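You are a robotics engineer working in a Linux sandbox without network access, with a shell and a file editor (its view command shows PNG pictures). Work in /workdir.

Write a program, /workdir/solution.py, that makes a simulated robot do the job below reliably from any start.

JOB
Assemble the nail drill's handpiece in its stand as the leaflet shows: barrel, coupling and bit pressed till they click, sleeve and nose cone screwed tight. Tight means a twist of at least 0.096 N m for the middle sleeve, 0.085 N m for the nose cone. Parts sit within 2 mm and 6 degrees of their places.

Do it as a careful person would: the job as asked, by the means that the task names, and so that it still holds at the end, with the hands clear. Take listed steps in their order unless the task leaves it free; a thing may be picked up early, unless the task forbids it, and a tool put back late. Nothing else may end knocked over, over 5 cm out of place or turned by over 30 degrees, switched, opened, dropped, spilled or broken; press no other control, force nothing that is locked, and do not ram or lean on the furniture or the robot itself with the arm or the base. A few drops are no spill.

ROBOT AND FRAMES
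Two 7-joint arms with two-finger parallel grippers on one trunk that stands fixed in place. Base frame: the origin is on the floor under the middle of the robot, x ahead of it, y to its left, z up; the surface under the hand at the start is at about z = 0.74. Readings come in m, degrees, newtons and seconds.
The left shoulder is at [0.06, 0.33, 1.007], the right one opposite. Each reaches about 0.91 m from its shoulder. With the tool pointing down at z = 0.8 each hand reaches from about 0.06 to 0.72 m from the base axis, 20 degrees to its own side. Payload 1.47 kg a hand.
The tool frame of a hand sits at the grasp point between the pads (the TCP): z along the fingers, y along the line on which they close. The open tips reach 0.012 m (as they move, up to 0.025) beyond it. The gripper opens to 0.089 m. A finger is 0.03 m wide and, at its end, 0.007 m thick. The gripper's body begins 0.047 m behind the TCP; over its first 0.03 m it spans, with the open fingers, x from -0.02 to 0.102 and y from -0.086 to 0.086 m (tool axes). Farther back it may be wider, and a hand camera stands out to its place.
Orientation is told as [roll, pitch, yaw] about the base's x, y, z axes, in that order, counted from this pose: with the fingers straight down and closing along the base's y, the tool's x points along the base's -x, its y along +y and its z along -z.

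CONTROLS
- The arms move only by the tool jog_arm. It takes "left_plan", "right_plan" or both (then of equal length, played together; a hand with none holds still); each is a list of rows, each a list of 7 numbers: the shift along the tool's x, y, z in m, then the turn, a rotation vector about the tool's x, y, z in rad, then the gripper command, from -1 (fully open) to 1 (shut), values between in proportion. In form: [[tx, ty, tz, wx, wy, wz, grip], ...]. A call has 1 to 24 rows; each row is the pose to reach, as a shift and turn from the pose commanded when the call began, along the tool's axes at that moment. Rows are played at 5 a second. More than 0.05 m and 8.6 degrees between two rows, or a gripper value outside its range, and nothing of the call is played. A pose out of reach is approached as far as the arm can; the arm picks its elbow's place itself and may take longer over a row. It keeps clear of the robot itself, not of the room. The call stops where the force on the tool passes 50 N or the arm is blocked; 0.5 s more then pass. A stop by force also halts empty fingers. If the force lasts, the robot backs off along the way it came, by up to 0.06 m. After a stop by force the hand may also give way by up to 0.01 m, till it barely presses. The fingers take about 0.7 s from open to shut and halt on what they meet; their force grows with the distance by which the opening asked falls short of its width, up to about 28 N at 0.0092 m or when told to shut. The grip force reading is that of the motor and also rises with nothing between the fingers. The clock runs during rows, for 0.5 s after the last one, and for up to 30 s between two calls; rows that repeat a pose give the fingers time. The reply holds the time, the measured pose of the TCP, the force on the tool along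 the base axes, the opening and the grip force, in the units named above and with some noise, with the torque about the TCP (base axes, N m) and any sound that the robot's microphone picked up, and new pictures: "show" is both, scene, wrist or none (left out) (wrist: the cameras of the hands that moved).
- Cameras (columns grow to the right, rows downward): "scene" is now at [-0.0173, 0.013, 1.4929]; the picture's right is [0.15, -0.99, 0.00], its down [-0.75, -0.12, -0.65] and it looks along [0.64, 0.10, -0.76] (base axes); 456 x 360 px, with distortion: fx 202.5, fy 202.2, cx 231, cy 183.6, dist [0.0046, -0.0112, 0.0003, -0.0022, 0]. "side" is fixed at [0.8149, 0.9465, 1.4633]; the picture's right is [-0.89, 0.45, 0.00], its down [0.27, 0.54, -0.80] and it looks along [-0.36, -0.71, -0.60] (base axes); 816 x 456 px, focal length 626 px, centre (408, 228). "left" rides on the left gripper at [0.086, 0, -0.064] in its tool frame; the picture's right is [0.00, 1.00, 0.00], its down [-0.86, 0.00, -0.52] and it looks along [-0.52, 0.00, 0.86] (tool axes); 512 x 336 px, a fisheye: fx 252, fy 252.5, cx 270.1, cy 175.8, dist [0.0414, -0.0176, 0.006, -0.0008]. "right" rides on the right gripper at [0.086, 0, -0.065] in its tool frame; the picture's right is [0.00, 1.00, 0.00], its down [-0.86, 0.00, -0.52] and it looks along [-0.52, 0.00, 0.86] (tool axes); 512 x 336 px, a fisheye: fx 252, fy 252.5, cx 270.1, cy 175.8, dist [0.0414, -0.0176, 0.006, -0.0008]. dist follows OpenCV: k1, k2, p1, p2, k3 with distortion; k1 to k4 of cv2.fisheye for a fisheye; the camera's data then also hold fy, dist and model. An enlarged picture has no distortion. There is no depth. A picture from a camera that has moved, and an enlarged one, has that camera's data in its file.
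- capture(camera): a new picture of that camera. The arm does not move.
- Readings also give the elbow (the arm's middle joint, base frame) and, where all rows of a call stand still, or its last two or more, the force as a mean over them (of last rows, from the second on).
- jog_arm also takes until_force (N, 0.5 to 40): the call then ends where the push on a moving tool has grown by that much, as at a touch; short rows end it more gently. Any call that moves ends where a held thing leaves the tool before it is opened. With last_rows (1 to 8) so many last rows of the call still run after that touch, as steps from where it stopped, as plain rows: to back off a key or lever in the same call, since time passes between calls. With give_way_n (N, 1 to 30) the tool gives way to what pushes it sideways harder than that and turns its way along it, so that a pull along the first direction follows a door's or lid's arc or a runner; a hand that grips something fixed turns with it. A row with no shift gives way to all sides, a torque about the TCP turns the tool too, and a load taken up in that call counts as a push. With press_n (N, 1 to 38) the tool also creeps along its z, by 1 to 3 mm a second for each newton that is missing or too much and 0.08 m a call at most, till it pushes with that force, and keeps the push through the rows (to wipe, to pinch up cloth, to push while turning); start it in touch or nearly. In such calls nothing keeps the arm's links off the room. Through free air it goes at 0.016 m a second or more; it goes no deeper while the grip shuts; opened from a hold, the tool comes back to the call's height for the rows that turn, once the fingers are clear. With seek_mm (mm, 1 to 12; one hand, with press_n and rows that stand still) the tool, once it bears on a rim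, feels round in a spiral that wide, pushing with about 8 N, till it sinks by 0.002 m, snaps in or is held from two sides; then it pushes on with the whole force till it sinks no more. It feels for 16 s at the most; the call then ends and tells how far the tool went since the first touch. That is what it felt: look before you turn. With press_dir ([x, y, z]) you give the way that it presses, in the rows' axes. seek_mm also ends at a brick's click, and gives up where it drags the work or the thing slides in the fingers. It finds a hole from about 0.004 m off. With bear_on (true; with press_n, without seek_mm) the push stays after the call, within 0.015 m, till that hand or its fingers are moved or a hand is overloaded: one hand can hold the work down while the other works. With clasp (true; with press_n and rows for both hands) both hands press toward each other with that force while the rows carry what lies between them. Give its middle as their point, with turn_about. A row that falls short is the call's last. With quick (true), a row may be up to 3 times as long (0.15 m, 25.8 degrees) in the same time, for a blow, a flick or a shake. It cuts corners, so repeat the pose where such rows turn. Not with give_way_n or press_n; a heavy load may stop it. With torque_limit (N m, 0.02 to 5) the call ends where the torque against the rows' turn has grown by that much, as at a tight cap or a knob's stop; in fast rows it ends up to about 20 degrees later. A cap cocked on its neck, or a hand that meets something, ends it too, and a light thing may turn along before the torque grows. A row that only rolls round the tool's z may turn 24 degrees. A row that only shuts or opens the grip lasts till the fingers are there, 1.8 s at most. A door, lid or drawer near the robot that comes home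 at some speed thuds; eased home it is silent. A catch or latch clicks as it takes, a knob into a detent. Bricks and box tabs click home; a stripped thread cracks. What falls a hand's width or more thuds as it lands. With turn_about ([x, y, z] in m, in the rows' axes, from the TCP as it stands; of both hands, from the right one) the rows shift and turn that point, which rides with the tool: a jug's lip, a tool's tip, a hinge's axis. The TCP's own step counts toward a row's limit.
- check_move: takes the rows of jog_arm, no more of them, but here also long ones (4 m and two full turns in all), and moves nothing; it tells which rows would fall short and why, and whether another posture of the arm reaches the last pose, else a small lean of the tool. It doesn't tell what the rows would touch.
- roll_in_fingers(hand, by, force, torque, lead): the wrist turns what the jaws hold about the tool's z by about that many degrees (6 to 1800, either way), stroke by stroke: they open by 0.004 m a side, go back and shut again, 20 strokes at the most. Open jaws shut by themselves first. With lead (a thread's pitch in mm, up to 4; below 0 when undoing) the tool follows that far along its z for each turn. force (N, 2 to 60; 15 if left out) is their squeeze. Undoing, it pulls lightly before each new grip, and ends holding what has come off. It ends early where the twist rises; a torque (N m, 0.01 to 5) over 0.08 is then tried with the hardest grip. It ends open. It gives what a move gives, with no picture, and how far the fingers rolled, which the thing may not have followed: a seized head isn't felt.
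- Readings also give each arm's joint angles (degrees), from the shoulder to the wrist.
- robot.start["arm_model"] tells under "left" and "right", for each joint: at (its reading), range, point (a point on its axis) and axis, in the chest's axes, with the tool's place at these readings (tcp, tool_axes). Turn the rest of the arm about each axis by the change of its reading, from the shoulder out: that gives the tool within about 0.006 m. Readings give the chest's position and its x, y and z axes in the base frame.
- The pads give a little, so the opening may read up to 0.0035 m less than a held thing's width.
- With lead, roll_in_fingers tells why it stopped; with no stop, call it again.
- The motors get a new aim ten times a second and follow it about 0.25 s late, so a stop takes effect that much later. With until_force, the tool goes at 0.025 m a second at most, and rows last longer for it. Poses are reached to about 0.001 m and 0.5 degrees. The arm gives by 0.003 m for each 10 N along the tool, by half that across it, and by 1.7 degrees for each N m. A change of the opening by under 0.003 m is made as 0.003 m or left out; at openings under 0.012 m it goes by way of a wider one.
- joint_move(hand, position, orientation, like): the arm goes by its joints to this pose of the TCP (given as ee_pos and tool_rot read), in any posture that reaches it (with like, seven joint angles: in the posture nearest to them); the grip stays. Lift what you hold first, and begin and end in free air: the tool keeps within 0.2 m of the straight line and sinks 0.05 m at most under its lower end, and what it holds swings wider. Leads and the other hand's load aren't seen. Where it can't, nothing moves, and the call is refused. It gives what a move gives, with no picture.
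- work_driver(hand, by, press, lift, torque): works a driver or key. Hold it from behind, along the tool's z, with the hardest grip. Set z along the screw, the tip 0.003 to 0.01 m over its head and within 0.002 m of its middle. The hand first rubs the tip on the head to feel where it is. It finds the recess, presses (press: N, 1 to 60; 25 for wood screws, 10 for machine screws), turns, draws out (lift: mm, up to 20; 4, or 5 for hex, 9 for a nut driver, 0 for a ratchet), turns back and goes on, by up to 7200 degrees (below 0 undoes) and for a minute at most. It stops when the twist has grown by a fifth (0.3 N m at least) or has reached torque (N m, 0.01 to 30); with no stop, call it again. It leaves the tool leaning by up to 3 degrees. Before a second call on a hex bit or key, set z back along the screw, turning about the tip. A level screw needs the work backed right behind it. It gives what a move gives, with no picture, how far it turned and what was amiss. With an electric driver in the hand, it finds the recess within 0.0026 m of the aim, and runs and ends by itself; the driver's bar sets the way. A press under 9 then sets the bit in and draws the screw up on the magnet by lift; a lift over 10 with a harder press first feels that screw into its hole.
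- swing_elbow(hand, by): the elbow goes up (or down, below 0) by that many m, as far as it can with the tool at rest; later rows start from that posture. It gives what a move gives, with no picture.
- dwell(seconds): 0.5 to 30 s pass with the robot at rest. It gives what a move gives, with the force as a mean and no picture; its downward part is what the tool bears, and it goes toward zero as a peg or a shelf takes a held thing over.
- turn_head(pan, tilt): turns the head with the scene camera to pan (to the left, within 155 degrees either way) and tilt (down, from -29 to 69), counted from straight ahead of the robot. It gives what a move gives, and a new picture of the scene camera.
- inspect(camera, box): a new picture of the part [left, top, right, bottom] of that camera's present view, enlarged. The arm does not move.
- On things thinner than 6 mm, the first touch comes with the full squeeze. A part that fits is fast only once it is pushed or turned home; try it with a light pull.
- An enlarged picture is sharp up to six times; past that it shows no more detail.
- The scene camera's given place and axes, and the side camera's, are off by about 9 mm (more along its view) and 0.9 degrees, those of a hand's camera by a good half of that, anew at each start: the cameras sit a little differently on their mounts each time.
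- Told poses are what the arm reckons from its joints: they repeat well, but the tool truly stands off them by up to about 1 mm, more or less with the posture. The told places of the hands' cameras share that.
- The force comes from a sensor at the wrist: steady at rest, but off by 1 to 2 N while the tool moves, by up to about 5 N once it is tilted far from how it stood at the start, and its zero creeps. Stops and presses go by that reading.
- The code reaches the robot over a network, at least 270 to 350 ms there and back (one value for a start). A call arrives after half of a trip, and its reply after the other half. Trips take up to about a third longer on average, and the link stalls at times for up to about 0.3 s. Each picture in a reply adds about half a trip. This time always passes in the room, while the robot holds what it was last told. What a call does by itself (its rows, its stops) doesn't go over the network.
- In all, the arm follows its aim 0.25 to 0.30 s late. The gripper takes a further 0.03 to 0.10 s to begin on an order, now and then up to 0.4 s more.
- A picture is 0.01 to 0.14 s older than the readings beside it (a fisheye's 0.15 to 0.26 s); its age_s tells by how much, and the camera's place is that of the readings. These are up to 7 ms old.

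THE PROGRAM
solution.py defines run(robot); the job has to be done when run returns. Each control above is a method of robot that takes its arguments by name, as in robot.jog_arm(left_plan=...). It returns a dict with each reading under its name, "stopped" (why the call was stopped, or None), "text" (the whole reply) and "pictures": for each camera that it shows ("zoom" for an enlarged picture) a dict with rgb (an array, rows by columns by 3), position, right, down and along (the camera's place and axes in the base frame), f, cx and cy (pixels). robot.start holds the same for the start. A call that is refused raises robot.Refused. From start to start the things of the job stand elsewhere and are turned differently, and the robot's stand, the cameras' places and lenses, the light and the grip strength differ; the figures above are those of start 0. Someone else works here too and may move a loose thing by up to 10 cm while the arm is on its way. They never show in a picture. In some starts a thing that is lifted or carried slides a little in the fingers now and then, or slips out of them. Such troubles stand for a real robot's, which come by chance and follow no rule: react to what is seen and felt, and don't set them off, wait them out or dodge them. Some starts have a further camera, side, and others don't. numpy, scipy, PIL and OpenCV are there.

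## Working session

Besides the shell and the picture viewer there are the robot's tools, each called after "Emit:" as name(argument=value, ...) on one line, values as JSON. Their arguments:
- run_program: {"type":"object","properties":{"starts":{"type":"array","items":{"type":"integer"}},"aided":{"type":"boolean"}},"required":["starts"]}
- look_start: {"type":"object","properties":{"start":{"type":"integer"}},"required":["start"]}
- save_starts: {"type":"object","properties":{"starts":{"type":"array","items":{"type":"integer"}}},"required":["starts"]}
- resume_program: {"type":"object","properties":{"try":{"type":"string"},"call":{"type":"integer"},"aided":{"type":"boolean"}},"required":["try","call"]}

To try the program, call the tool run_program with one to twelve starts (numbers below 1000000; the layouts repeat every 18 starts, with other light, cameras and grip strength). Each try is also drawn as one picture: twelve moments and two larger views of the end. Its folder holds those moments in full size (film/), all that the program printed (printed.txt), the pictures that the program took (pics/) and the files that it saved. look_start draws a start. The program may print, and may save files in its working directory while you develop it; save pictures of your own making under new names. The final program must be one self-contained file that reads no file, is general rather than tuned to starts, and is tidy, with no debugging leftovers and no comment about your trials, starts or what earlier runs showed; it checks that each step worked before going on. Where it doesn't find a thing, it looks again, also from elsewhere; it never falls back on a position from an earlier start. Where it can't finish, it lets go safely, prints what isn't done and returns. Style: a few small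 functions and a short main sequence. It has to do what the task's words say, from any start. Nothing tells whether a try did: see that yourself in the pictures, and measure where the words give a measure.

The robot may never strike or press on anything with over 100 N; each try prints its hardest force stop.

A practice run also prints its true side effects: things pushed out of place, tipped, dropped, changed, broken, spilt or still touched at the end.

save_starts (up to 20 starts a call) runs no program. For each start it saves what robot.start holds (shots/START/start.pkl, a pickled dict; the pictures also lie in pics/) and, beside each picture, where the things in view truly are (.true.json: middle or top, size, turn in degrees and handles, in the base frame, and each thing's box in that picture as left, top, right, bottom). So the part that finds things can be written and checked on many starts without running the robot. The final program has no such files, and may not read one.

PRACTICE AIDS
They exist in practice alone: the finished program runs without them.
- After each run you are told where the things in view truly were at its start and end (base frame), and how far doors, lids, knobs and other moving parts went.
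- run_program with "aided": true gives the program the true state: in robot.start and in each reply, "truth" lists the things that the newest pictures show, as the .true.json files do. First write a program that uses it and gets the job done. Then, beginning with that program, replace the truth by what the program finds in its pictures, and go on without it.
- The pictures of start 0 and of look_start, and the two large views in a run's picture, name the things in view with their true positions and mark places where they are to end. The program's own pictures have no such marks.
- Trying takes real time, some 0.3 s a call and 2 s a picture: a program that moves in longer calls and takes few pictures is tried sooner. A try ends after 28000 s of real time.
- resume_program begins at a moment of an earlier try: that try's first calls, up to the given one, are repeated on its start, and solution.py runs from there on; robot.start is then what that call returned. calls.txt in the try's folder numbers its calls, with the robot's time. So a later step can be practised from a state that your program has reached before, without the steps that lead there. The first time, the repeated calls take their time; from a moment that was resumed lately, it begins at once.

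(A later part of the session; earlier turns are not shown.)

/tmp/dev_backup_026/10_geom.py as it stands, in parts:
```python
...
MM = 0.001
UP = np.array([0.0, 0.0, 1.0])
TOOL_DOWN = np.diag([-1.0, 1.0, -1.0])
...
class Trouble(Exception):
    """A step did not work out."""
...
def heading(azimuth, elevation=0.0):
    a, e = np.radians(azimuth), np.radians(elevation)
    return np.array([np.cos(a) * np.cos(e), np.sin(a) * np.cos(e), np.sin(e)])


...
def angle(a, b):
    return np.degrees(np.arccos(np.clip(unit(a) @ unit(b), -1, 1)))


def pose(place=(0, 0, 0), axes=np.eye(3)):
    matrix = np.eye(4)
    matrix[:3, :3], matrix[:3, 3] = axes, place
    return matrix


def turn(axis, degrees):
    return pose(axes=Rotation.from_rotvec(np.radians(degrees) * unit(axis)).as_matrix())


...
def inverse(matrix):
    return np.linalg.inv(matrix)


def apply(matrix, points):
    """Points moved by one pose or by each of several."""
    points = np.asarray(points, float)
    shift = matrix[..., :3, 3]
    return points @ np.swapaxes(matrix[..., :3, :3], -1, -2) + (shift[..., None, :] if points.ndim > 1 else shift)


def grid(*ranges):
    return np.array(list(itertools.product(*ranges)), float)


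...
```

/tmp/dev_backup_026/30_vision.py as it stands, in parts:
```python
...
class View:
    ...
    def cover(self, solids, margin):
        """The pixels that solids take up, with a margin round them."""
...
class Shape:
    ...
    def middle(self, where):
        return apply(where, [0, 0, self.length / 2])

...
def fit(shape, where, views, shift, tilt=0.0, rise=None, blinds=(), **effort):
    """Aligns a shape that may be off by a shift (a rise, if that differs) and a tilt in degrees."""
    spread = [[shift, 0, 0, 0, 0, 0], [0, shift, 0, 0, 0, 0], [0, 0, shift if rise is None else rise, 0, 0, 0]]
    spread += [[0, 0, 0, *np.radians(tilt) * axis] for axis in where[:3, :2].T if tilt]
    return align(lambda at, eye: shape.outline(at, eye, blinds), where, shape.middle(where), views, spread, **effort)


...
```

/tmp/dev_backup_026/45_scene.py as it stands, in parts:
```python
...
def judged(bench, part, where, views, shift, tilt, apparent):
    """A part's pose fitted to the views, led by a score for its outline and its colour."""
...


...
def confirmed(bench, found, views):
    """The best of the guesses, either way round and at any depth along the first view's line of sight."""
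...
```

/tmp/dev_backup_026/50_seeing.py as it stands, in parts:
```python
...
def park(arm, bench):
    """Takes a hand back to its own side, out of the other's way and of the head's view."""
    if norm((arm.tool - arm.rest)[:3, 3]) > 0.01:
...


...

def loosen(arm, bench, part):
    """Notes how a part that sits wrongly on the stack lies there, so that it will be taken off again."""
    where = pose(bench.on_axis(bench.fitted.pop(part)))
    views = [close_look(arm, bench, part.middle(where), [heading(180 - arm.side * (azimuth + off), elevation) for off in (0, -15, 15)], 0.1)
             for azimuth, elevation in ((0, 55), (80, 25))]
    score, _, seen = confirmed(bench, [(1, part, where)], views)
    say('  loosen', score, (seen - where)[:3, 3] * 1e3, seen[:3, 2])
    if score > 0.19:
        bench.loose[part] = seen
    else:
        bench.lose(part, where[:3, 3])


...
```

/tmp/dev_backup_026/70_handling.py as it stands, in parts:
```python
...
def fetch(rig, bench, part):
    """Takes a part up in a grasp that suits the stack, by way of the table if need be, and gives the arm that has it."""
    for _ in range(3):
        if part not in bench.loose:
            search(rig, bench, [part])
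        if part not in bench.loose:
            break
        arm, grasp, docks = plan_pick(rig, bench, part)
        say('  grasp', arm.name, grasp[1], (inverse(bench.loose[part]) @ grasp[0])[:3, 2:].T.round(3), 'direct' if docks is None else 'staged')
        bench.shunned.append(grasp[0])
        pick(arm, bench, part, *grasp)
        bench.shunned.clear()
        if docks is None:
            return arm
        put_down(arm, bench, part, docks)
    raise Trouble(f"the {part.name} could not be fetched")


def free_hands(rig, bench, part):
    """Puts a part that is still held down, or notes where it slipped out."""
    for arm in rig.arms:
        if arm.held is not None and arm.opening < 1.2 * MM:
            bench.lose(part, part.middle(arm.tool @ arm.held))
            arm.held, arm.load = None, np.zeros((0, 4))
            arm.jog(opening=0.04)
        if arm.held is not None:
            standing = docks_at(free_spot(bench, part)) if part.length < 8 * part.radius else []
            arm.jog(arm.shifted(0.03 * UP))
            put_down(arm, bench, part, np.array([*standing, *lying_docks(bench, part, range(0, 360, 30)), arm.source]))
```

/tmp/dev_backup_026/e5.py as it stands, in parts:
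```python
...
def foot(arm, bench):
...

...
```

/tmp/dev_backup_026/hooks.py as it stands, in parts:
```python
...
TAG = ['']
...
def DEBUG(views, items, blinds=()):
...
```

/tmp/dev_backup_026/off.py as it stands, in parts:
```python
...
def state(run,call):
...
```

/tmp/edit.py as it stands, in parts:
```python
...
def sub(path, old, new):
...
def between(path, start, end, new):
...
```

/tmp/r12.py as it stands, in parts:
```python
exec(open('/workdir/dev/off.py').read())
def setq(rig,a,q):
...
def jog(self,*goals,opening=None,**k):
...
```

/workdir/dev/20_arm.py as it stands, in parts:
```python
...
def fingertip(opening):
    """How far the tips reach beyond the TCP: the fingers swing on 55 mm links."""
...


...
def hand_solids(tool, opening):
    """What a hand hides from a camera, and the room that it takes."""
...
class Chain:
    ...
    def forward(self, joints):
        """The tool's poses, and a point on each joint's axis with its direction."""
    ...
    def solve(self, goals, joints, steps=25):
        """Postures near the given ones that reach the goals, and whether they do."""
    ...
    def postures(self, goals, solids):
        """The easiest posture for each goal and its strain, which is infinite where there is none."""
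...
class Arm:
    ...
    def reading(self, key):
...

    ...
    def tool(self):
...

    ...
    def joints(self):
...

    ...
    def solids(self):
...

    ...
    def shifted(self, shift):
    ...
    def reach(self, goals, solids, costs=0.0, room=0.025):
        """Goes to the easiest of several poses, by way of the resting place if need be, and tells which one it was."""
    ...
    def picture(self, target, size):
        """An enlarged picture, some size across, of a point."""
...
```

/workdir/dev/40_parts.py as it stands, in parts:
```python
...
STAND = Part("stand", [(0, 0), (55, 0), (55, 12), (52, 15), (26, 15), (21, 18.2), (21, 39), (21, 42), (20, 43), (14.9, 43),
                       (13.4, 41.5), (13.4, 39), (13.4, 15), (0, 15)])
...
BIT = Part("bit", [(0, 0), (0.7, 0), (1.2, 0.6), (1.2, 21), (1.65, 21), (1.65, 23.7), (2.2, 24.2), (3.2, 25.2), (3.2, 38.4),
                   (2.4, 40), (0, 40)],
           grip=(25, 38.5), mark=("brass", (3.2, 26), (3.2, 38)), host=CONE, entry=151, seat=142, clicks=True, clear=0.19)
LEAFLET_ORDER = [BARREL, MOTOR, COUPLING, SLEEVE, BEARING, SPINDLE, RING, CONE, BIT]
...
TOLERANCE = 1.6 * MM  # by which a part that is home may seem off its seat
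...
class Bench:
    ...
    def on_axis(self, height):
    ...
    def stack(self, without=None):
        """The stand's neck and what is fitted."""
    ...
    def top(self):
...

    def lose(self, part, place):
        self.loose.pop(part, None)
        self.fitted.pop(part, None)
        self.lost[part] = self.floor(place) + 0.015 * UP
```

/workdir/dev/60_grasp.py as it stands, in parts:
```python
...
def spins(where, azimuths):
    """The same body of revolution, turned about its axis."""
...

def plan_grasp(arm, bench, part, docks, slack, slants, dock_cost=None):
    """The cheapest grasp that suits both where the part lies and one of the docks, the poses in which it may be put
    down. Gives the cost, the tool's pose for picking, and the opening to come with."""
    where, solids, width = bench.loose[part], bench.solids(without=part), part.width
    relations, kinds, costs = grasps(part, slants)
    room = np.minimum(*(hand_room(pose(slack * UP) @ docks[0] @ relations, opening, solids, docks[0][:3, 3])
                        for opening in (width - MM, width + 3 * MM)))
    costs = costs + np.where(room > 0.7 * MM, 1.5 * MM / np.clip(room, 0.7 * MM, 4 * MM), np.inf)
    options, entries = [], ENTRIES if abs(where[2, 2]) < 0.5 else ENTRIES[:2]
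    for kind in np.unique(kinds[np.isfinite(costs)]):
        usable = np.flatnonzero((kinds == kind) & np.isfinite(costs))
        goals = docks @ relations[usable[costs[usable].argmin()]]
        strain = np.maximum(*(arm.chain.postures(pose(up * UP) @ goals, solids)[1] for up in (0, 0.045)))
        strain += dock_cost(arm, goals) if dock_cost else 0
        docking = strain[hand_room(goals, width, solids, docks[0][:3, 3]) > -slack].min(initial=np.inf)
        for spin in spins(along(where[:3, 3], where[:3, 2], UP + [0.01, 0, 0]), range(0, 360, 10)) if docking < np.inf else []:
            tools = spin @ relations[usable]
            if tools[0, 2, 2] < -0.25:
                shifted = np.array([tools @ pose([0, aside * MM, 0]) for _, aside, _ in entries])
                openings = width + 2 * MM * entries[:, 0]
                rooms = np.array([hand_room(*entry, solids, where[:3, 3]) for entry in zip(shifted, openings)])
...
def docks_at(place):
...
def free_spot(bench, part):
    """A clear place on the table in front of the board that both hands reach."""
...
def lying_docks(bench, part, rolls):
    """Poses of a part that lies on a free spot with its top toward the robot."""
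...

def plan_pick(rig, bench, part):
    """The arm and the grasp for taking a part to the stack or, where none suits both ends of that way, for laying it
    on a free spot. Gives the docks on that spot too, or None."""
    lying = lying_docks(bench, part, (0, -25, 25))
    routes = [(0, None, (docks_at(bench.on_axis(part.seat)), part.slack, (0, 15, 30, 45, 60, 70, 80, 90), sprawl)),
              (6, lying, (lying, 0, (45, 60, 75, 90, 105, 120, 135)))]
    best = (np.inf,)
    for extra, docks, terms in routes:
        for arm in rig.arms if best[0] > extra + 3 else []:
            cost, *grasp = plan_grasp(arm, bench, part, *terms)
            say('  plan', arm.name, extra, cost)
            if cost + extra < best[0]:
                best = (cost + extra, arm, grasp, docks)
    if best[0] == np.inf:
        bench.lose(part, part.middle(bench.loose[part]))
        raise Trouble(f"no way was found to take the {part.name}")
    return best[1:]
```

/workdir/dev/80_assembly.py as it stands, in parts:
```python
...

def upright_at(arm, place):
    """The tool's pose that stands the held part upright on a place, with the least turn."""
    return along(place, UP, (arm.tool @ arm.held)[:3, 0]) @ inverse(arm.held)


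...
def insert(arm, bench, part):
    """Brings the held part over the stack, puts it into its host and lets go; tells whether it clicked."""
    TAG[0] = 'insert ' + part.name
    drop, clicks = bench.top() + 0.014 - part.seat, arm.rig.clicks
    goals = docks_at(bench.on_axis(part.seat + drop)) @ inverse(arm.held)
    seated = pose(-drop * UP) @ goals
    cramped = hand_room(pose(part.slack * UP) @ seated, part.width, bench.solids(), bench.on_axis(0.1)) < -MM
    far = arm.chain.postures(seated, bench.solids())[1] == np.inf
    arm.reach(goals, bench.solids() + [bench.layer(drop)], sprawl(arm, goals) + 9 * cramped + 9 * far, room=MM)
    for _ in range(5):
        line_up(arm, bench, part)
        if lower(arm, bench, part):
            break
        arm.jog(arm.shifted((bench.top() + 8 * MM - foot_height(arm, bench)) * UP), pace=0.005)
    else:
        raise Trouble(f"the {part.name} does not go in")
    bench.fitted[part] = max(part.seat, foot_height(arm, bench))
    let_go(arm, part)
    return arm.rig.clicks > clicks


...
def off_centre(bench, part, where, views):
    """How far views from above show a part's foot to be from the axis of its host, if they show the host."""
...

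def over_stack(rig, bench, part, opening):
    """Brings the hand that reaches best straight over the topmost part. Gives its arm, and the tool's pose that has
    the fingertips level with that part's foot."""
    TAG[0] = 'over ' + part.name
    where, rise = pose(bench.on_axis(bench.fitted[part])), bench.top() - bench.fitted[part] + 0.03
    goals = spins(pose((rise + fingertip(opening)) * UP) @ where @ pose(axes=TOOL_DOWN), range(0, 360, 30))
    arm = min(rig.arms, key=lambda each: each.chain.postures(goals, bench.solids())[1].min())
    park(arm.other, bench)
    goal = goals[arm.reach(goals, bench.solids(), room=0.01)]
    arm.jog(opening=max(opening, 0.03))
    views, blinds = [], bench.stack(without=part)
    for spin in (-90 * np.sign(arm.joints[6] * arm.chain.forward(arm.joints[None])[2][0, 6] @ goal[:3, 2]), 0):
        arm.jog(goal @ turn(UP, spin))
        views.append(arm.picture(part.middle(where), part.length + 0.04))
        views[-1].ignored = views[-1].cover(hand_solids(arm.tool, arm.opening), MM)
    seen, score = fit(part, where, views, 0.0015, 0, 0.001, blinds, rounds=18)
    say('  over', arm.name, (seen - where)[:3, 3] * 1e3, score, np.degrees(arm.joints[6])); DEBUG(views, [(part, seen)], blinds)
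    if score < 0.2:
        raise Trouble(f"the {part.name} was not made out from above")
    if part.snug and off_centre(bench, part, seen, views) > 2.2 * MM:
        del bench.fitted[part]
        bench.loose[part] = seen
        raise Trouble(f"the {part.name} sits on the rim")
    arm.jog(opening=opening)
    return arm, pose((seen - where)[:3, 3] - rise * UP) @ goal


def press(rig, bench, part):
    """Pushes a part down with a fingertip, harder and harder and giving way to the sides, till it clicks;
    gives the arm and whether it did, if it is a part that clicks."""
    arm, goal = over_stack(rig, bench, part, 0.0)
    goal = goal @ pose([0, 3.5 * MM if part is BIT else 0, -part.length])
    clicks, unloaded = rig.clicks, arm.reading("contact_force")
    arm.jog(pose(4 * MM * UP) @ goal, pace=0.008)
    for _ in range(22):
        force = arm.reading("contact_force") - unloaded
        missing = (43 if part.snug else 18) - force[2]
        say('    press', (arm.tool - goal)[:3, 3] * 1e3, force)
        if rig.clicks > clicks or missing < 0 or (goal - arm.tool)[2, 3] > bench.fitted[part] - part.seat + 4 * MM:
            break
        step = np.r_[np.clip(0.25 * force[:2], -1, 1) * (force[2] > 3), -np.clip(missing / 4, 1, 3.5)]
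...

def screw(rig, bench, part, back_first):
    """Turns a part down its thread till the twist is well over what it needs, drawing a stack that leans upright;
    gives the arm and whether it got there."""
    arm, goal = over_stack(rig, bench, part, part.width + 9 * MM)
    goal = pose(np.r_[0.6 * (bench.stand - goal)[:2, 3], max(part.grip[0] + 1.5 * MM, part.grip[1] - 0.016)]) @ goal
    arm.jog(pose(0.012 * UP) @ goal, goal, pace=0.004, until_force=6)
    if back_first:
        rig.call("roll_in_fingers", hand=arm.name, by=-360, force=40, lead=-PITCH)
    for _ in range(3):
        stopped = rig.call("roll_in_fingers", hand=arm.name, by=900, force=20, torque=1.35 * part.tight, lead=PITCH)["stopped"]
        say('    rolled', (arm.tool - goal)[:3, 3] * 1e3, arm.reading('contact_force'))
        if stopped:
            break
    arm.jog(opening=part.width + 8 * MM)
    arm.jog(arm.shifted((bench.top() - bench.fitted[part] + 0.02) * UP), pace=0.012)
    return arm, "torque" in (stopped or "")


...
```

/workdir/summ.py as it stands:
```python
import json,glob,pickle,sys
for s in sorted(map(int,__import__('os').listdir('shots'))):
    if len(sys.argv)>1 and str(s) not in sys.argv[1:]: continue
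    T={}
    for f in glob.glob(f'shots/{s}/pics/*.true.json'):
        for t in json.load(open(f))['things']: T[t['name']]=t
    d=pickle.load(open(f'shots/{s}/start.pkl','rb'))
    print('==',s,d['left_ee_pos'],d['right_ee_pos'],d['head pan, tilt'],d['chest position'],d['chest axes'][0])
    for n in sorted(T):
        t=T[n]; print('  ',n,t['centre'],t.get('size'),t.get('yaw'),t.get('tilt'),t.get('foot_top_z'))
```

```bash
cd /workdir; cat > /tmp/p28.py <<'EOF'
exec(open('/tmp/edit.py').read())
D='/workdir/dev/'
sub(D+'50_seeing.py', '''def loosen(arm, bench, part):''', '''def cocked(part, where):
    """A pose on the stack and, for a part so short that it can sit askew there, the same leaning every way."""
    azimuths = range(0, 360, 45) if part.length < 2 * part.radius else []
    return [where] + [pose(2 * MM * UP) @ where @ turn(heading(azimuth), 18) for azimuth in azimuths]


def loosen(arm, bench, part):''')
sub(D+'50_seeing.py', '''confirmed(bench, [(1, part, where)], views)''', '''confirmed(bench, [judged(bench, part, start, views, 0.002, 8, 0.002) for start in cocked(part, where)], views)''')
between(D+'80_assembly.py', "def over_stack(", "def screw(", '''def over_stack(rig, bench, part, opening):
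    """Brings the hand that reaches best straight over the topmost part. Gives its arm, and the tool's pose that has
    the fingertips level with that part's foot."""
    TAG[0] = 'over ' + part.name
    where, (gaps, azimuths) = pose(bench.on_axis(bench.fitted[part])), grid([0.03, 0.018, 0.008], range(0, 360, 30)).T
    rises, costs = bench.top() - bench.fitted[part] + gaps, 300 * (gaps[0] - gaps)
    goals = spins(pose(fingertip(opening) * UP) @ where @ pose(axes=TOOL_DOWN), azimuths)
    goals[:, 2, 3] += rises
    arm = min(rig.arms, key=lambda each: (each.chain.postures(goals, bench.solids())[1] + costs).min())
    park(arm.other, bench)
    best = arm.reach(goals, bench.solids(), costs, room=0.004)
    arm.jog(opening=max(opening, 0.03))
    goal, views, blinds = goals[best], [], bench.stack(without=part)
    for spin in (-90 * np.sign(arm.joints[6] * arm.chain.forward(arm.joints[None])[2][0, 6] @ goal[:3, 2]), 0):
        arm.jog(goal @ turn(UP, spin))
        views.append(arm.picture(part.middle(where), part.length + 0.04))
        views[-1].ignored = views[-1].cover(hand_solids(arm.tool, arm.opening), MM)
    seen, score = max((fit(part, start, views, 0.0015, 8 * (start is not where), 0.001, blinds, rounds=18)
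                       for start in cocked(part, where)), key=last)
    say('  over', arm.name, (seen - where)[:3, 3] * 1e3, angle(seen[:3, 2], UP), score, np.degrees(arm.joints[6]), gaps[best]); DEBUG(views, [(part, seen)], blinds)
    if score < 0.2:
        raise Trouble(f"the {part.name} was not made out from above")
    if part.snug and angle(seen[:3, 2], UP) < 12 and off_centre(bench, part, seen, views) > 2.2 * MM:
        del bench.fitted[part]
        bench.loose[part] = seen
        raise Trouble(f"the {part.name} sits on the rim")
    arm.jog(opening=opening)
    return arm, pose(part.middle(seen - where) - rises[best] * UP) @ goal


def press(rig, bench, part):
    """Pushes a part down with a fingertip, harder and harder, till it clicks. The arm yields sideways under the load:
    that is made up for on the way down and undone on the way up, so as not to drag the stack. Gives the arm and
    whether the part has clicked or, if it is not one that clicks, was felt to be home."""
    arm, goal = over_stack(rig, bench, part, 0.0)
    goal = goal @ pose([0, 3.5 * MM if part is BIT else 0, -part.length])
    home = bench.on_axis(part.seat + part.length + fingertip(0))[2]
    clicks, unloaded, most = rig.clicks, arm.reading("contact_force")[2], 43 if part.clicks else 35 if part.snug else 18
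    arm.jog(pose(5 * MM * UP) @ goal, pace=0.008)
    pushes, aside = [0.0], np.zeros(3)
    while rig.clicks == clicks and pushes[-1] < most and arm.tool[2, 3] > home - 4 * MM and len(pushes) < 24:
        back = np.clip((goal - arm.tool)[:3, 3], -1.5 * MM, 1.5 * MM) * [1, 1, 0]
        stopped = arm.jog(arm.shifted(back - np.clip((most - pushes[-1]) / 4, 1, 3.5) * MM * UP), pace=0.002)["stopped"]
        pushes.append(arm.reading("contact_force")[2] - unloaded)
        aside += back * (pushes[-1] > 2)
        say('    press', (arm.tool - goal)[:3, 3] * 1e3, arm.reading("contact_force"), (arm.tool[2, 3] - home) * 1e3)
        if stopped:
            break
    done = rig.clicks > clicks if part.clicks else abs(arm.tool[2, 3] - home) < TOLERANCE
    release = pushes[-1] * (0.8 * MM * UP - aside / max(1, *pushes))
    arm.jog(arm.shifted(release), arm.shifted(release + 0.025 * UP), pace=0.006)
    say('    released', release * 1e3, (arm.tool - goal)[:3, 3] * 1e3)
    return arm, done


''')
EOF
python3 /tmp/p28.py; cat > /tmp/plans.py <<'EOF'
exec(open('/tmp/r12.py').read().split("if __name__")[0])
OUT=[]
def say(*a): OUT.append(a)
for run in sys.argv[1:]:
    rig,bench,_=state(run,'*searched'); print(run,bench.stand[:3,3])
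    for k,part in enumerate(LEAFLET_ORDER):
        bench.fitted={STAND:0,**{p:p.seat for p in LEAFLET_ORDER[:k]}}
        for p in LEAFLET_ORDER[:k]: bench.loose.pop(p,None)
        if part not in bench.loose: print('  missing',part.name); continue
        where=bench.loose[part]; OUT.clear(); t0=time.time()
        try:
            arm,(tool,opening),docks=plan_pick(rig,bench,part)
            rel=inverse(where)@tool
            s='%s slant %d off %.1f open %.0f %s'%(arm.name,angle(rel[:3,2],-UP),apply(inverse(tool),part.middle(where))[1]*1e3,(opening-part.width)*1e3,'direct' if docks is None else 'staged')
        except Trouble as t: s=str(t)
        bench.fitted[part]=part.seat; bench.loose.pop(part,None)
        g=''
        if part.snug or part.tight:
            where=pose(bench.on_axis(part.seat)); op=part.width+9*MM if part.tight else 0
            gaps,az=grid([0.03,0.018,0.008],range(0,360,30)).T
            goals=spins(pose(fingertip(op)*UP)@where@pose(axes=TOOL_DOWN),az); goals[:,2,3]+=bench.top()-part.seat+gaps
            g=[a.chain.postures(goals,bench.solids())[1].reshape(3,-1).min(1).round(1).tolist() for a in rig.arms]
        print('  %-13s'%part.name,[round(float(a[-1]),1) for a in OUT],s,'%.0fs'%(time.time()-t0),g)
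EOF
python3 /tmp/plans.py 26.35 26.43 > /tmp/r1.txt 2>&1 & python3 /tmp/plans.py 26.44 26.37 > /tmp/r2.txt 2>&1; wait; cat /tmp/r1.txt /tmp/r2.txt
```

```text
26.35 [ 0.6707 -0.0006  0.7523]
  barrel        [3.6, 3.8] left slant 70 off -0.0 open 9 direct 3s [[0.6, 0.5, 0.5], [0.5, 0.5, 0.5]]
  motor         [3.5, inf] left slant 15 off -0.0 open 9 direct 4s 
  coupling      [6.9, 8.4] left slant 90 off 0.0 open 4 direct 5s [[0.7, 0.6, 0.6], [0.6, 0.6, 0.6]]
  middle sleeve [3.9, 4.9] left slant 80 off 0.0 open 9 direct 5s [[1.7, 1.0, 0.7], [1.5, 0.9, 0.7]]
  bearing       [inf, 7.7] right slant 0 off -0.0 open 9 direct 2s [[2.1, 1.3, 0.8], [1.8, 1.1, 0.7]]
  spindle       [3.3, 3.0] right slant 15 off 0.0 open 9 direct 4s 
  lock ring     [3.4, 3.4] right slant 14 off 0.0 open 9 direct 6s 
  nose cone     [3.8, 3.8] left slant 14 off 0.0 open 9 direct 5s [[inf, 2.7, 1.8], [inf, 2.4, 1.6]]
  bit           [3.0, 2.9] right slant 15 off 0.0 open 9 direct 4s [[inf, inf, inf], [inf, inf, inf]]
26.43 [0.6019 0.0501 0.7522]
  barrel        [4.4, inf] left slant 80 off 0.0 open 9 direct 4s [[0.1, 0.1, 0.1], [0.3, 0.3, 0.3]]
  motor         [3.3, 3.9] left slant 0 off -0.0 open 9 direct 4s 
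  coupling      [9.0, inf, 7.2, inf] left slant 80 off 5.5 open 9 direct 7s [[0.1, 0.1, 0.1], [0.3, 0.3, 0.3]]
  middle sleeve [3.5, 6.8] left slant 70 off 0.0 open 9 direct 5s [[0.1, 0.1, 0.1], [0.4, 0.4, 0.3]]
  bearing       [6.3, 6.3] right slant 0 off 0.0 open 9 direct 1s [[0.1, 0.1, 0.1], [0.4, 0.4, 0.3]]
  spindle       [3.1, 3.0] right slant 15 off 0.0 open 9 direct 4s 
  lock ring     [3.5, 3.6] left slant 0 off 0.0 open 9 direct 5s 
  nose cone     [3.8, 4.5] left slant 0 off -0.0 open 9 direct 4s [[0.1, 0.1, 0.1], [0.4, 0.4, 0.4]]
  bit           [2.8, 2.9] left slant 15 off 0.0 open 9 direct 4s [[0.1, 0.1, 0.1], [0.5, 0.5, 0.4]]
26.44 [0.6512 0.0499 0.7525]
  barrel        [3.7, inf] left slant 60 off 0.0 open 9 direct 3s [[0.2, 0.2, 0.2], [0.7, 0.7, 0.7]]
  motor         [3.5, inf] left slant 0 off 0.0 open 9 direct 3s 
  coupling      [5.9, 6.1] left slant 90 off 0.0 open 9 direct 6s [[0.2, 0.2, 0.2], [1.9, 1.3, 0.9]]
  middle sleeve [3.5, 3.6] left slant 70 off -0.0 open 9 direct 5s [[0.3, 0.2, 0.2], [inf, 3.7, 2.4]]
  bearing       [inf, inf, inf, inf] no way was found to take the bearing 3s [[0.3, 0.3, 0.2], [inf, inf, 2.9]]
  spindle       [3.2, 3.0] right slant 15 off -0.0 open 9 direct 4s 
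  lock ring     [3.6, 3.5] right slant 15 off -0.0 open 9 direct 4s 
  nose cone     [3.7, 3.9] left slant 15 off 0.0 open 9 direct 4s [[0.3, 0.3, 0.3], [inf, inf, inf]]
  missing bit
26.37 [ 0.6628 -0.0716  0.7517]
  barrel        [3.4, inf] left slant 70 off 0.0 open 9 direct 3s [[inf, inf, inf], [0.2, 0.2, 0.2]]
  motor         [3.6, 3.9] left slant 45 off 0.0 open 9 direct 3s 
  coupling      [6.5, 7.7] left slant 80 off 0.0 open 9 direct 5s [[inf, inf, inf], [0.2, 0.2, 0.2]]
  middle sleeve [3.5, 3.2] right slant 60 off 0.0 open 9 direct 5s [[inf, inf, inf], [0.3, 0.2, 0.2]]
  bearing       [inf, 6.3] right slant 0 off 0.0 open 9 direct 1s [[inf, inf, inf], [0.3, 0.3, 0.2]]
  spindle       [3.3, 3.0] right slant 15 off 0.0 open 9 direct 3s 
  lock ring     [3.6, 3.5] right slant 29 off 0.0 open 9 direct 4s 
  nose cone     [5.1, 5.1] right slant 90 off 0.0 open 9 direct 3s [[inf, inf, inf], [0.3, 0.3, 0.3]]
  bit           [3.1, 2.8] right slant 29 off 0.0 open 9 direct 4s [[inf, inf, inf], [0.4, 0.4, 0.3]]
```

```bash
cd /workdir; grep -n "def over_stack" -A3 dev/80_assembly.py; grep -n "def cocked" dev/50_seeing.py; grep -h "truth stand" runs/02[246]_start*/out.txt /dev/null | awk '{print $4,$5}' | sort | uniq -c | sort -k2 | tail -12; for d in runs/02[246]_start*; do echo -n "${d##*/} "; grep -m1 "truth stand" $d/out.txt | awk '{print $4,$5}'; done | sort -k2 | tail -14
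```

```text
180:def over_stack(rig, bench, part, opening):
181-    """Brings the hand that reaches best straight over the topmost part. Gives its arm, and the tool's pose that has
182-    the fingertips level with that part's foot."""
183-    TAG[0] = 'over ' + part.name
122:def cocked(part, where):
      8 [0.63, -0.004,
     11 [0.63, -0.005,
      3 [0.634, -0.056,
     11 [0.634, -0.057,
     21 [0.652, 0.05,
     14 [0.652, 0.15,
     17 [0.663, -0.071,
     11 [0.663, -0.072,
      1 [0.67, -0.001,
     18 [0.671, -0.001,
     22 [0.684, -0.054,
     13 [0.691, 0.126,
026_start41 [0.618, 0.033,
022_start4 [0.63, -0.005,
024_start4 [0.63, -0.005,
024_start11 [0.634, -0.057,
022_start8 [0.652, 0.05,
026_start44 [0.652, 0.05,
026_start36 [0.652, 0.15,
024_start1 [0.663, -0.071,
026_start37 [0.663, -0.072,
024_start17 [0.671, -0.001,
026_start35 [0.671, -0.001,
024_start12 [0.684, -0.054,
026_start30 [0.684, -0.054,
024_start13 [0.691, 0.126,
```

```bash
cd /workdir; cat > /tmp/p29.py <<'EOF'
exec(open('/tmp/edit.py').read())
D='/workdir/dev/'
between(D+'80_assembly.py', "def over_stack(", "def press(", '''def tips_at(place, azimuth, lean, opening):
    """The tool's pose with the fingertips at a place, pointing down or leaning toward the robot to reach farther."""
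    return pose(place) @ turn([0, 1, 0], -lean) @ pose(axes=TOOL_DOWN) @ turn(UP, azimuth) @ pose([0, 0, -fingertip(opening)])


def over_stack(rig, bench, part, opening):
    """Brings the hand that reaches best over the topmost part. Gives its arm, the middle of the part, and the tool's azimuth."""
    TAG[0] = 'over ' + part.name
    where, options = pose(bench.on_axis(bench.fitted[part])), grid(range(0, 360, 30), LEANS)
    goals = np.array([tips_at(bench.on_axis(bench.top() + 0.03), *option, opening) for option in options])
    arm = min(rig.arms, key=lambda each: (each.chain.postures(goals, bench.solids())[1] + options[:, 1] / 2).min())
    park(arm.other, bench)
    best = arm.reach(goals, bench.solids(), options[:, 1] / 2, room=0.01)
    arm.jog(opening=max(opening, 0.03))
    goal, views, blinds = goals[best], [], bench.stack(without=part)
    for spin in (-90 * np.sign(arm.joints[6] * arm.chain.forward(arm.joints[None])[2][0, 6] @ goal[:3, 2]), 0):
        arm.jog(goal @ turn(UP, spin))
        views.append(arm.picture(part.middle(where), part.length + 0.04))
        views[-1].ignored = views[-1].cover(hand_solids(arm.tool, arm.opening), MM)
    seen, score = max((fit(part, start, views, 0.0015, 8 * (start is not where), 0.001, blinds, rounds=18)
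                       for start in cocked(part, where)), key=last)
    say('  over', arm.name, (seen - where)[:3, 3] * 1e3, angle(seen[:3, 2], UP), score, np.degrees(arm.joints[6]), options[best]); DEBUG(views, [(part, seen)], blinds)
    if score < 0.2:
        raise Trouble(f"the {part.name} was not made out from above")
    if part.snug and angle(seen[:3, 2], UP) < 12 and off_centre(bench, part, seen, views) > 2.2 * MM:
        del bench.fitted[part]
        bench.loose[part] = seen
        raise Trouble(f"the {part.name} sits on the rim")
    arm.jog(opening=opening)
    return arm, part.middle(seen), options[best, 0]


''')
sub(D+'80_assembly.py', '''    arm, goal = over_stack(rig, bench, part, 0.0)
    goal = goal @ pose([0, 3.5 * MM if part is BIT else 0, -part.length])
    home = bench.on_axis(part.seat + part.length + fingertip(0))[2]
''', '''    arm, middle, azimuth = over_stack(rig, bench, part, 0.0)
    goals = np.array([tips_at(middle + part.length / 2 * UP, azimuth, lean, 0.0) for lean in LEANS])
    reached = arm.chain.solve(pose(5 * MM * UP) @ goals, np.array([arm.joints] * len(goals)))[1]
    goal = goals[reached.argmax()] @ pose([0, 3.5 * MM if part is BIT else 0, 0])
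    home = (goal[:3, 3] - middle + bench.on_axis(part.seat + part.length / 2))[2]
''')
sub(D+'80_assembly.py', '''    arm, goal = over_stack(rig, bench, part, part.width + 9 * MM)
    goal = pose(np.r_[0.6 * (bench.stand - goal)[:2, 3], max(part.grip[0] + 1.5 * MM, part.grip[1] - 0.016)]) @ goal
''', '''    opening = part.width + 9 * MM
    arm, middle, azimuth = over_stack(rig, bench, part, opening)
    height = max(part.grip[0] + 1.5 * MM, part.grip[1] - 0.016) - part.length / 2
    goal = tips_at(middle + np.r_[0.6 * (bench.stand[:3, 3] - middle)[:2], height], azimuth, 0, opening)
''')
sub(D+'80_assembly.py', '''    arm.jog(opening=part.width + 8 * MM)
    arm.jog(arm.shifted((bench.top() - bench.fitted[part] + 0.02) * UP), pace=0.012)
''', '''    arm.jog(opening=opening)
    arm.jog(arm.shifted((bench.top() - bench.fitted[part] + 0.02) * UP), pace=0.012)
''')
sub(D+'80_assembly.py', '''def upright_at(arm, place):''', '''LEANS = (0, 8, 16)


def upright_at(arm, place):''')
sub(D+'80_assembly.py', "    drop, clicks = bench.top() + 0.014 - part.seat, arm.rig.clicks\n", "    drop, clicks = bench.drop(part), arm.rig.clicks\n")
sub(D+'40_parts.py', '''    def lose(self, part, place):''', '''    def drop(self, part):
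        """How far a part has to come down from where it is lined up over the stack."""
        return self.top() + 0.014 - part.seat

    def lose(self, part, place):''')
sub(D+'60_grasp.py', "def plan_grasp(arm, bench, part, docks, slack, slants, dock_cost=None):", "def plan_grasp(arm, bench, part, docks, drop, slack, slants, dock_cost=None):")
sub(D+'60_grasp.py', "for up in (0, 0.045)))", "for up in (0, drop)))")
sub(D+'60_grasp.py', "(docks_at(bench.on_axis(part.seat)), part.slack, (0, 15, 30,", "(docks_at(bench.on_axis(part.seat)), bench.drop(part), part.slack, (0, 7, 15, 30,")
sub(D+'60_grasp.py', "(lying, 0, (45,", "(lying, 0.04, 0, (45,")
EOF
python3 /tmp/p29.py; python3 - <<'EOF'
exec(open('/tmp/edit.py').read())
between('/tmp/plans.py', "            where=pose(bench.on_axis(part.seat)); op", "        print('  %-13s'", """            op=part.width+9*MM if part.tight else 0
            options=grid(range(0,360,30),LEANS)
            goals=np.array([tips_at(bench.on_axis(bench.top()+0.03),*o,op) for o in options])
            g=[a.chain.postures(goals,bench.solids())[1].reshape(-1,3).min(0).round(1).tolist() for a in rig.arms]
""")
EOF
python3 /tmp/plans.py 26.35 26.30 > /tmp/r1.txt 2>&1 & python3 /tmp/plans.py 26.44 24.13 > /tmp/r2.txt 2>&1; wait; cat /tmp/r1.txt /tmp/r2.txt
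```

```text
26.35 [ 0.6707 -0.0006  0.7523]
  barrel        [3.6, 3.8] left slant 70 off -0.0 open 9 direct 3s [[0.6, 0.2, 0.2], [0.5, 0.2, 0.2]]
  motor         [3.4, inf] left slant 6 off 0.0 open 9 direct 4s 
  coupling      [7.0, 8.4] left slant 90 off 0.0 open 4 direct 5s [[0.7, 0.3, 0.2], [0.6, 0.3, 0.2]]
  middle sleeve [3.9, 4.9] left slant 90 off 0.0 open 9 direct 5s [[1.7, 0.3, 0.2], [1.5, 0.3, 0.2]]
  bearing       [inf, 6.6] right slant 0 off 0.0 open 9 direct 2s [[2.1, 0.3, 0.2], [1.8, 0.3, 0.2]]
  spindle       [3.3, 3.0] right slant 15 off 0.0 open 9 direct 4s 
  lock ring     [3.4, 3.5] left slant 14 off -0.0 open 9 direct 7s 
  nose cone     [3.8, 3.8] left slant 14 off 0.0 open 9 direct 5s [[inf, 0.4, 0.2], [inf, 0.4, 0.2]]
  bit           [3.0, 2.9] right slant 14 off 0.0 open 9 direct 5s [[inf, 0.5, 0.2], [inf, 0.4, 0.2]]
26.30 [ 0.6835 -0.0537  0.7516]
  barrel        [4.0, inf] left slant 70 off -0.0 open 9 direct 4s [[inf, 0.6, 0.3], [0.4, 0.2, 0.1]]
  motor         [3.5, inf] left slant 45 off -0.0 open 9 direct 4s 
  coupling      [6.0, inf] left slant 90 off -0.0 open 9 direct 5s [[inf, 0.9, 0.4], [0.4, 0.2, 0.1]]
  middle sleeve [4.5, inf] left slant 60 off 0.0 open 4 direct 5s [[inf, 2.5, 0.4], [0.5, 0.2, 0.1]]
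  bearing       [inf, 6.4] right slant 0 off 0.0 open 9 direct 2s [[inf, 3.1, 0.4], [0.6, 0.2, 0.1]]
  spindle       [3.3, 3.0] right slant 15 off 0.0 open 9 direct 4s 
  lock ring     [3.6, 3.5] right slant 15 off 0.0 open 9 direct 6s 
  nose cone     [4.3, 4.7] left slant 29 off -0.0 open 9 direct 4s [[inf, inf, 0.4], [0.7, 0.2, 0.1]]
  bit           [3.0, 2.8] right slant 29 off 0.0 open 9 direct 5s [[inf, inf, 0.5], [2.7, 0.3, 0.1]]
26.44 [0.6512 0.0499 0.7525]
  barrel        [3.7, inf] left slant 60 off 0.0 open 9 direct 3s [[0.2, 0.1, 0.1], [0.7, 0.3, 0.2]]
  motor         [3.4, inf] left slant 6 off -0.0 open 9 direct 4s 
  coupling      [5.8, 6.2] left slant 90 off 0.0 open 9 direct 5s [[0.2, 0.1, 0.1], [1.9, 0.4, 0.2]]
  middle sleeve [3.5, 3.5] right slant 60 off 0.0 open 9 direct 5s [[0.3, 0.1, 0.1], [inf, 0.4, 0.2]]
  bearing       [7.0, 7.0] right slant 6 off 0.0 open 9 direct 2s [[0.3, 0.1, 0.1], [inf, 0.4, 0.2]]
  spindle       [3.2, 3.0] right slant 14 off -0.0 open 9 direct 4s 
  lock ring     [3.6, 3.5] right slant 15 off -0.0 open 9 direct 5s 
  nose cone     [3.8, 3.8] left slant 14 off 0.0 open 9 direct 5s [[0.3, 0.1, 0.1], [inf, 0.5, 0.3]]
  missing bit
24.13 [0.6908 0.1263 0.7522]
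  barrel        [3.8, inf] left slant 45 off 0.0 open 9 direct 3s [[0.2, 0.1, 0.1], [inf, inf, inf]]
  motor         [3.2, 3.7] left slant 0 off 0.0 open 9 direct 3s 
  coupling      [5.2, 5.8] left slant 90 off 0.0 open 9 direct 5s [[0.3, 0.1, 0.1], [inf, inf, inf]]
  middle sleeve [3.2, 3.3] left slant 60 off 0.0 open 9 direct 5s [[0.3, 0.1, 0.1], [inf, inf, inf]]
  bearing       [6.6, inf] left slant 0 off 0.0 open 9 direct 1s [[0.3, 0.1, 0.1], [inf, inf, inf]]
  spindle       [3.1, 3.2] left slant 29 off 0.0 open 9 direct 4s 
  lock ring     [3.6, 3.6] left slant 29 off 0.0 open 9 direct 5s 
  nose cone     [3.8, 4.0] left slant 15 off 0.0 open 9 direct 4s [[0.4, 0.1, 0.1], [inf, inf, inf]]
  bit           [2.9, 3.1] left slant 15 off 0.0 open 9 direct 4s [[0.5, 0.2, 0.1], [inf, inf, inf]]
```

```bash
cd /workdir; python3 - <<'EOF'
exec(open('/tmp/edit.py').read())
D='/workdir/dev/'
between(D+'60_grasp.py', "def plan_pick(", "    best = (np.inf,)", '''def plan_pick(rig, bench, part, detour):
    """The arm and the grasp for taking a part to the stack or, where none suits both ends of that way, for putting it
    on a free spot, at the cost of a detour. Gives the docks on that spot too, or None."""
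    lying, standing = lying_docks(bench, part, (0, -25, 25)), standing_docks(bench, part)
    routes = [(0, None, (docks_at(bench.on_axis(part.seat)), bench.drop(part), part.slack, (0, 7, 15, 30, 45, 60, 70, 80, 90), sprawl)),
              (detour, lying, (lying, 0.04, 0, (45, 60, 75, 90, 105, 120, 135)))]
    if len(standing):
        routes.append((detour + 2, standing, (standing, 0.04, 0, (0, 15, 30, 45))))
''')
sub(D+'60_grasp.py', '''def plan_pick(''', '''def standing_docks(bench, part):
    """Poses of a part that stands on a free spot, if it is stout enough for that."""
    return docks_at(free_spot(bench, part)) if part.length < 8 * part.radius else []


def plan_pick(''')
sub(D+'70_handling.py', "    for _ in range(3):\n        if part not in bench.loose:", "    for detour in (6, 12, 18):\n        if part not in bench.loose:")
sub(D+'70_handling.py', "plan_pick(rig, bench, part)", "plan_pick(rig, bench, part, detour)")
sub(D+'70_handling.py', '''            standing = docks_at(free_spot(bench, part)) if part.length < 8 * part.radius else []
''', '')
sub(D+'70_handling.py', "np.array([*standing, *lying_docks(", "np.array([*standing_docks(bench, part), *lying_docks(")
sub('/tmp/plans.py', 'plan_pick(rig,bench,part)', 'plan_pick(rig,bench,part,6)')
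EOF
grep "checkpoint\|TROUBLE" runs/026_start42/out.txt | cut -c1-100; echo; grep -B8 -A2 "cannot get there" runs/026_start30/out.txt | cut -c1-170
```

```text
1497 == checkpoint 357 searched t 1039.0
1635 == checkpoint 412 done barrel t 1146.5
1717 == checkpoint 449 done motor t 1216.1
1971 == checkpoint 539 done coupling t 1408.4
2285 == checkpoint 607 done middle sleeve t 1638.2
2452 == checkpoint 674 done bearing t 1754.6
2532 == checkpoint 705 done spindle t 1820.8
2619 == checkpoint 741 done lock ring t 1898.4
3151 TROUBLE the nose cone does not go in
3550 == checkpoint 925 done nose cone t 2379.3

1565   wiggled to [0.0579, 0.2157, 131.4291] [-0.2, -0.2, 3.0]
1565    truth bearing [0.683, -0.054, 0.888] yaw -94.0 tilt 2 [0.884, 0.892]
1571   lowered to [1.1693, 0.3157, 130.6301] [-1.6, -0.3, 12.0]
1571    truth bearing [0.684, -0.054, 0.887] yaw -95.0 tilt 1 [0.883, 0.892]
1589     register middle sleeve 0.3909 [-0.0732, -0.3032, -0.0721] 0.319 from 165 -8
1589   measured [-0.5848, 0.2828, 131.4622] tilt 2.1042 0.3845
1589    truth bearing [0.684, -0.054, 0.887] yaw -95.0 tilt 1 [0.883, 0.892]
1589    truth stand [0.684, -0.054, 0.772] yaw -165.0 tilt 0 [0.749, 0.795]
1589 TROUBLE the left hand cannot get there
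1589    truth bearing [0.684, -0.054, 0.887] yaw -95.0 tilt 1 [0.883, 0.892]
1590 TROUBLE the left hand cannot get there
1590    truth bearing [0.684, -0.054, 0.887] yaw -95.0 tilt 1 [0.883, 0.892]
1600   calib left 0 70 [0.6831, -0.054, 0.752] 0.4217
```

```bash
cd /workdir; grep -n "found\|examine" runs/026_start42/out.txt | sed -n 1,60p | cut -c1-130 | grep -v "examine" ; grep -c survey runs/026_start42/out.txt; python3 summ.py 6 2>/dev/null | head -20; tail -c 600 runs/026_start30/calls.txt; grep -n "^ *4[0-9][0-9]" runs/026_start30/calls.txt | sed -n 20,50p | cut -c1-220
```

```text
18: 131     #55 found nose cone 0.46 alt 0.17 flip 0.27 err 0.4 tilt 106/107 [0.726, -0.145, 0.751] [0.96, 0.04, -0.29]
21: 197     #66 found middle sleeve 0.48 alt 0.19 flip 0.16 err 0.9 tilt 89/90 [0.716, 0.167, 0.753] [0.25, -0.97, 0.0]
23: 250     #74 found coupling 0.51 alt 0.13 flip 0.42 err 0.4 tilt 90/90 [0.715, 0.08, 0.746] [0.9, 0.44, -0.01]
25: 292     #83 found spindle 0.44 alt 0.14 flip 0.09 err 0.7 tilt 1/0 [0.643, -0.065, 0.777] [-0.02, 0.02, 1.0]
28: 359     #92 found lock ring 0.44 alt 0.18 flip 0.44 err 0.3 tilt 179/0 [0.509, 0.005, 0.758] [-0.01, -0.01, -1.0]
30: 421     #96 found nose cone 0.13 alt 0.09 flip 0.13 err 372.0 tilt 60/107 [0.485, 0.138, 0.764] [-0.87, -0.02, 0.49]
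33: 490     #102 found barrel 0.40 alt 0.21 flip 0.19 err 0.4 tilt 90/91 [0.597, 0.369, 0.762] [-0.15, 0.99, -0.01]
36: 564     #110 found motor 0.51 alt 0.16 flip 0.39 err 1.0 tilt 1/0 [0.685, 0.342, 0.784] [-0.0, -0.02, 1.0]
39: 624     #118 found spindle 0.20 alt 0.27 flip 0.18 err 444.4 tilt 89/0 [0.639, 0.379, 0.753] [-1.0, 0.01, 0.01]
42: 679     #126 found lock ring 0.28 alt 0.16 flip 0.29 err 403.4 tilt 75/0 [0.598, 0.398, 0.752] [-0.95, -0.17, 0.25]
44: 716     #134 found bearing 0.41 alt 0.12 flip 0.32 err 0.7 tilt 0/0 [0.642, 0.0, 0.76] [0.0, -0.0, 1.0]
46: 748     #141 found bearing 0.19 alt 0.08 flip 0.11 err 132.2 tilt 112/0 [0.556, -0.1, 0.751] [-0.11, -0.92, -0.38]
49: 772     #148 found spindle 0.22 alt 0.13 flip 0.15 err 507.3 tilt 90/0 [0.401, -0.511, 0.752] [1.0, -0.01, -0.01]
51: 794     #154 found nose cone 0.10 alt 0.11 flip 0.08 err 497.3 tilt 88/107 [0.398, -0.519, 0.752] [-0.14, -0.99, 0.03]
53: 818     #160 found spindle 0.14 alt 0.11 flip 0.11 err 518.6 tilt 89/0 [0.384, -0.514, 0.753] [-1.0, 0.01, 0.01]
55: 840     #166 found nose cone 0.10 alt 0.08 flip 0.09 err 551.1 tilt 70/107 [0.324, -0.522, 0.756] [0.04, 0.94, 0.33]
57: 866     #172 found bearing 0.30 alt 0.21 flip 0.16 err 652.3 tilt 89/0 [0.345, -0.581, 0.765] [-0.8, -0.6, 0.0]
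63: 928     #193 found coupling 0.14 alt 0.10 flip 0.14 err 212.5 tilt 90/90 [0.506, 0.04, 0.751] [-0.0, -1.0, -0.01]
66: 970     #202 found nose cone 0.09 alt 0.10 flip 0.08 err 552.3 tilt 69/107 [0.565, 0.383, 0.766] [-0.04, 0.94, 0.35]
68: 999     #208 found spindle 0.12 alt 0.15 flip 0.12 err 459.4 tilt 65/0 [0.535, 0.382, 0.769] [-0.9, 0.11, 0.42]
73:1044     #222 found spindle 0.12 alt 0.14 flip 0.05 err 480.8 tilt 179/0 [0.582, -0.542, 0.781] [-0.01, 0.01, -1.0]
76:1080     #230 found spindle 0.14 alt 0.09 flip 0.10 err 460.3 tilt 104/0 [0.715, -0.519, 0.759] [0.96, 0.11, -0.25]
80:1115     #240 found spindle 0.14 alt 0.09 flip 0.12 err 192.8 tilt 93/0 [0.497, 0.058, 0.744] [-0.04, 1.0, -0.06]
82:1145     #249 found nose cone 0.08 alt 0.08 flip 0.05 err 120.9 tilt 95/107 [0.637, -0.064, 0.761] [-1.0, 0.02, -0.09]
84:1172     #258 found nose cone 0.09 alt 0.09 flip 0.06 err 213.6 tilt 89/107 [0.604, 0.031, 0.752] [0.17, -0.99, 0.01]
87:1195     #264 found nose cone 0.15 alt 0.13 flip 0.11 err 327.3 tilt 68/107 [0.488, 0.08, 0.763] [-0.93, -0.04, 0.37]
89:1214     #268 found nose cone 0.14 alt 0.18 flip 0.13 err 361.2 tilt 65/107 [0.495, 0.132, 0.774] [-0.91, -0.08, 0.41]
91:1232     #272 found spindle 0.16 alt 0.10 flip 0.17 err 277.9 tilt 90/0 [0.493, 0.168, 0.753] [0.01, 1.0, -0.0]
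29
== 6 [0.4237, 0.1865, 1.0296] [0.3625, -0.1472, 1.0989] [8.5, 49.6] [0.0, 0.0001, 1.0071] [1.0, 0.0004, 0.0]
   ball bearing [0.642, 0.0, 0.76] [0.014, 0.013, 0.008] -90.0 0 [0.756, 0.764]
   carbide barrel bit [0.556, -0.1, 0.769] [0.007, 0.006, 0.04] -90.0 3 [0.749, 0.789]
   chuck spindle [0.642, -0.065, 0.777] [0.011, 0.011, 0.056] -90.0 0 [0.749, 0.805]
   drill motor [0.685, 0.341, 0.783] [0.019, 0.019, 0.069] -26.0 0 [0.749, 0.818]
   handpiece barrel [0.597, 0.369, 0.762] [0.026, 0.026, 0.06] 13.0 91 [0.745, 0.778]
   handpiece lesson board [0.592, 0.1, 0.755] [0.56, 0.2, 0.031] -90.0 0 [0.74, 0.771]
   handpiece stand [0.602, 0.1, 0.772] [0.11, 0.11, 0.046] -90.0 0 [0.749, 0.795]
   lock ring [0.509, 0.005, 0.758] [0.025, 0.025, 0.018] -91.0 0 [0.749, 0.767]
   middle sleeve [0.716, 0.167, 0.754] [0.027, 0.027, 0.066] 14.0 90 [0.735, 0.772]
   nose cone [0.726, -0.145, 0.751] [0.025, 0.025, 0.029] -40.0 107 [0.733, 0.77]
   shaft coupling [0.715, 0.08, 0.746] [0.012, 0.012, 0.018] 26.0 90 [0.74, 0.752]
rm
588 1458.4 s jog_arm
589 1461.5 s joint_move
590 1462.8 s jog_arm
591 1465.8 s joint_move
592 1468.3 s joint_move
593 1468.6 s inspect
594 1471.5 s joint_move
595 1473.8 s joint_move
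596 1476.0 s joint_move
597 1476.4 s inspect
598 1478.6 s jog_arm
599 1480.1 s jog_arm
600 1481.2 s jog_arm
601 1482.2 s jog_arm
602 1485.9 s jog_arm
603 1488.2 s jog_arm
604 1489.3 s jog_arm
605 1490.5 s jog_arm
606 1491.5 s jog_arm
607 1492.6 s jog_arm
608 1494.2 s jog_arm
609 1496.3 s jog_arm
610 1496.7 s inspect
611 1500.4 s joint_move
612 1503.7 s joint_move
613 1505.3 s joint_move
614 1507.0 s joint_move
419:419 1028.9 s inspect
420:420 1032.0 s joint_move
421:421 1033.9 s joint_move
422:422 1035.7 s joint_move
423:423 1036.1 s inspect
424:424 1037.9 s jog_arm
425:425 1040.0 s joint_move
426:426 1041.9 s joint_move
427:427 1043.2 s jog_arm
428:428 1046.8 s jog_arm
429:429 1047.2 s inspect
430:430 1051.2 s jog_arm
431:431 1051.6 s inspect
432:432 1053.5 s jog_arm
433:433 1055.2 s jog_arm
434:434 1056.6 s jog_arm
435:435 1057.9 s jog_arm
436:436 1059.2 s jog_arm
437:437 1060.5 s jog_arm
438:438 1061.8 s jog_arm
439:439 1063.0 s jog_arm
440:440 1064.3 s jog_arm
441:441 1065.6 s jog_arm
442:442 1066.9 s jog_arm
443:443 1068.2 s jog_arm
444:444 1069.5 s jog_arm
445:445 1070.9 s jog_arm
446:446 1072.0 s jog_arm
447:447 1073.1 s jog_arm
448:448 1074.7 s jog_arm
449:449 1076.5 s jog_arm
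```

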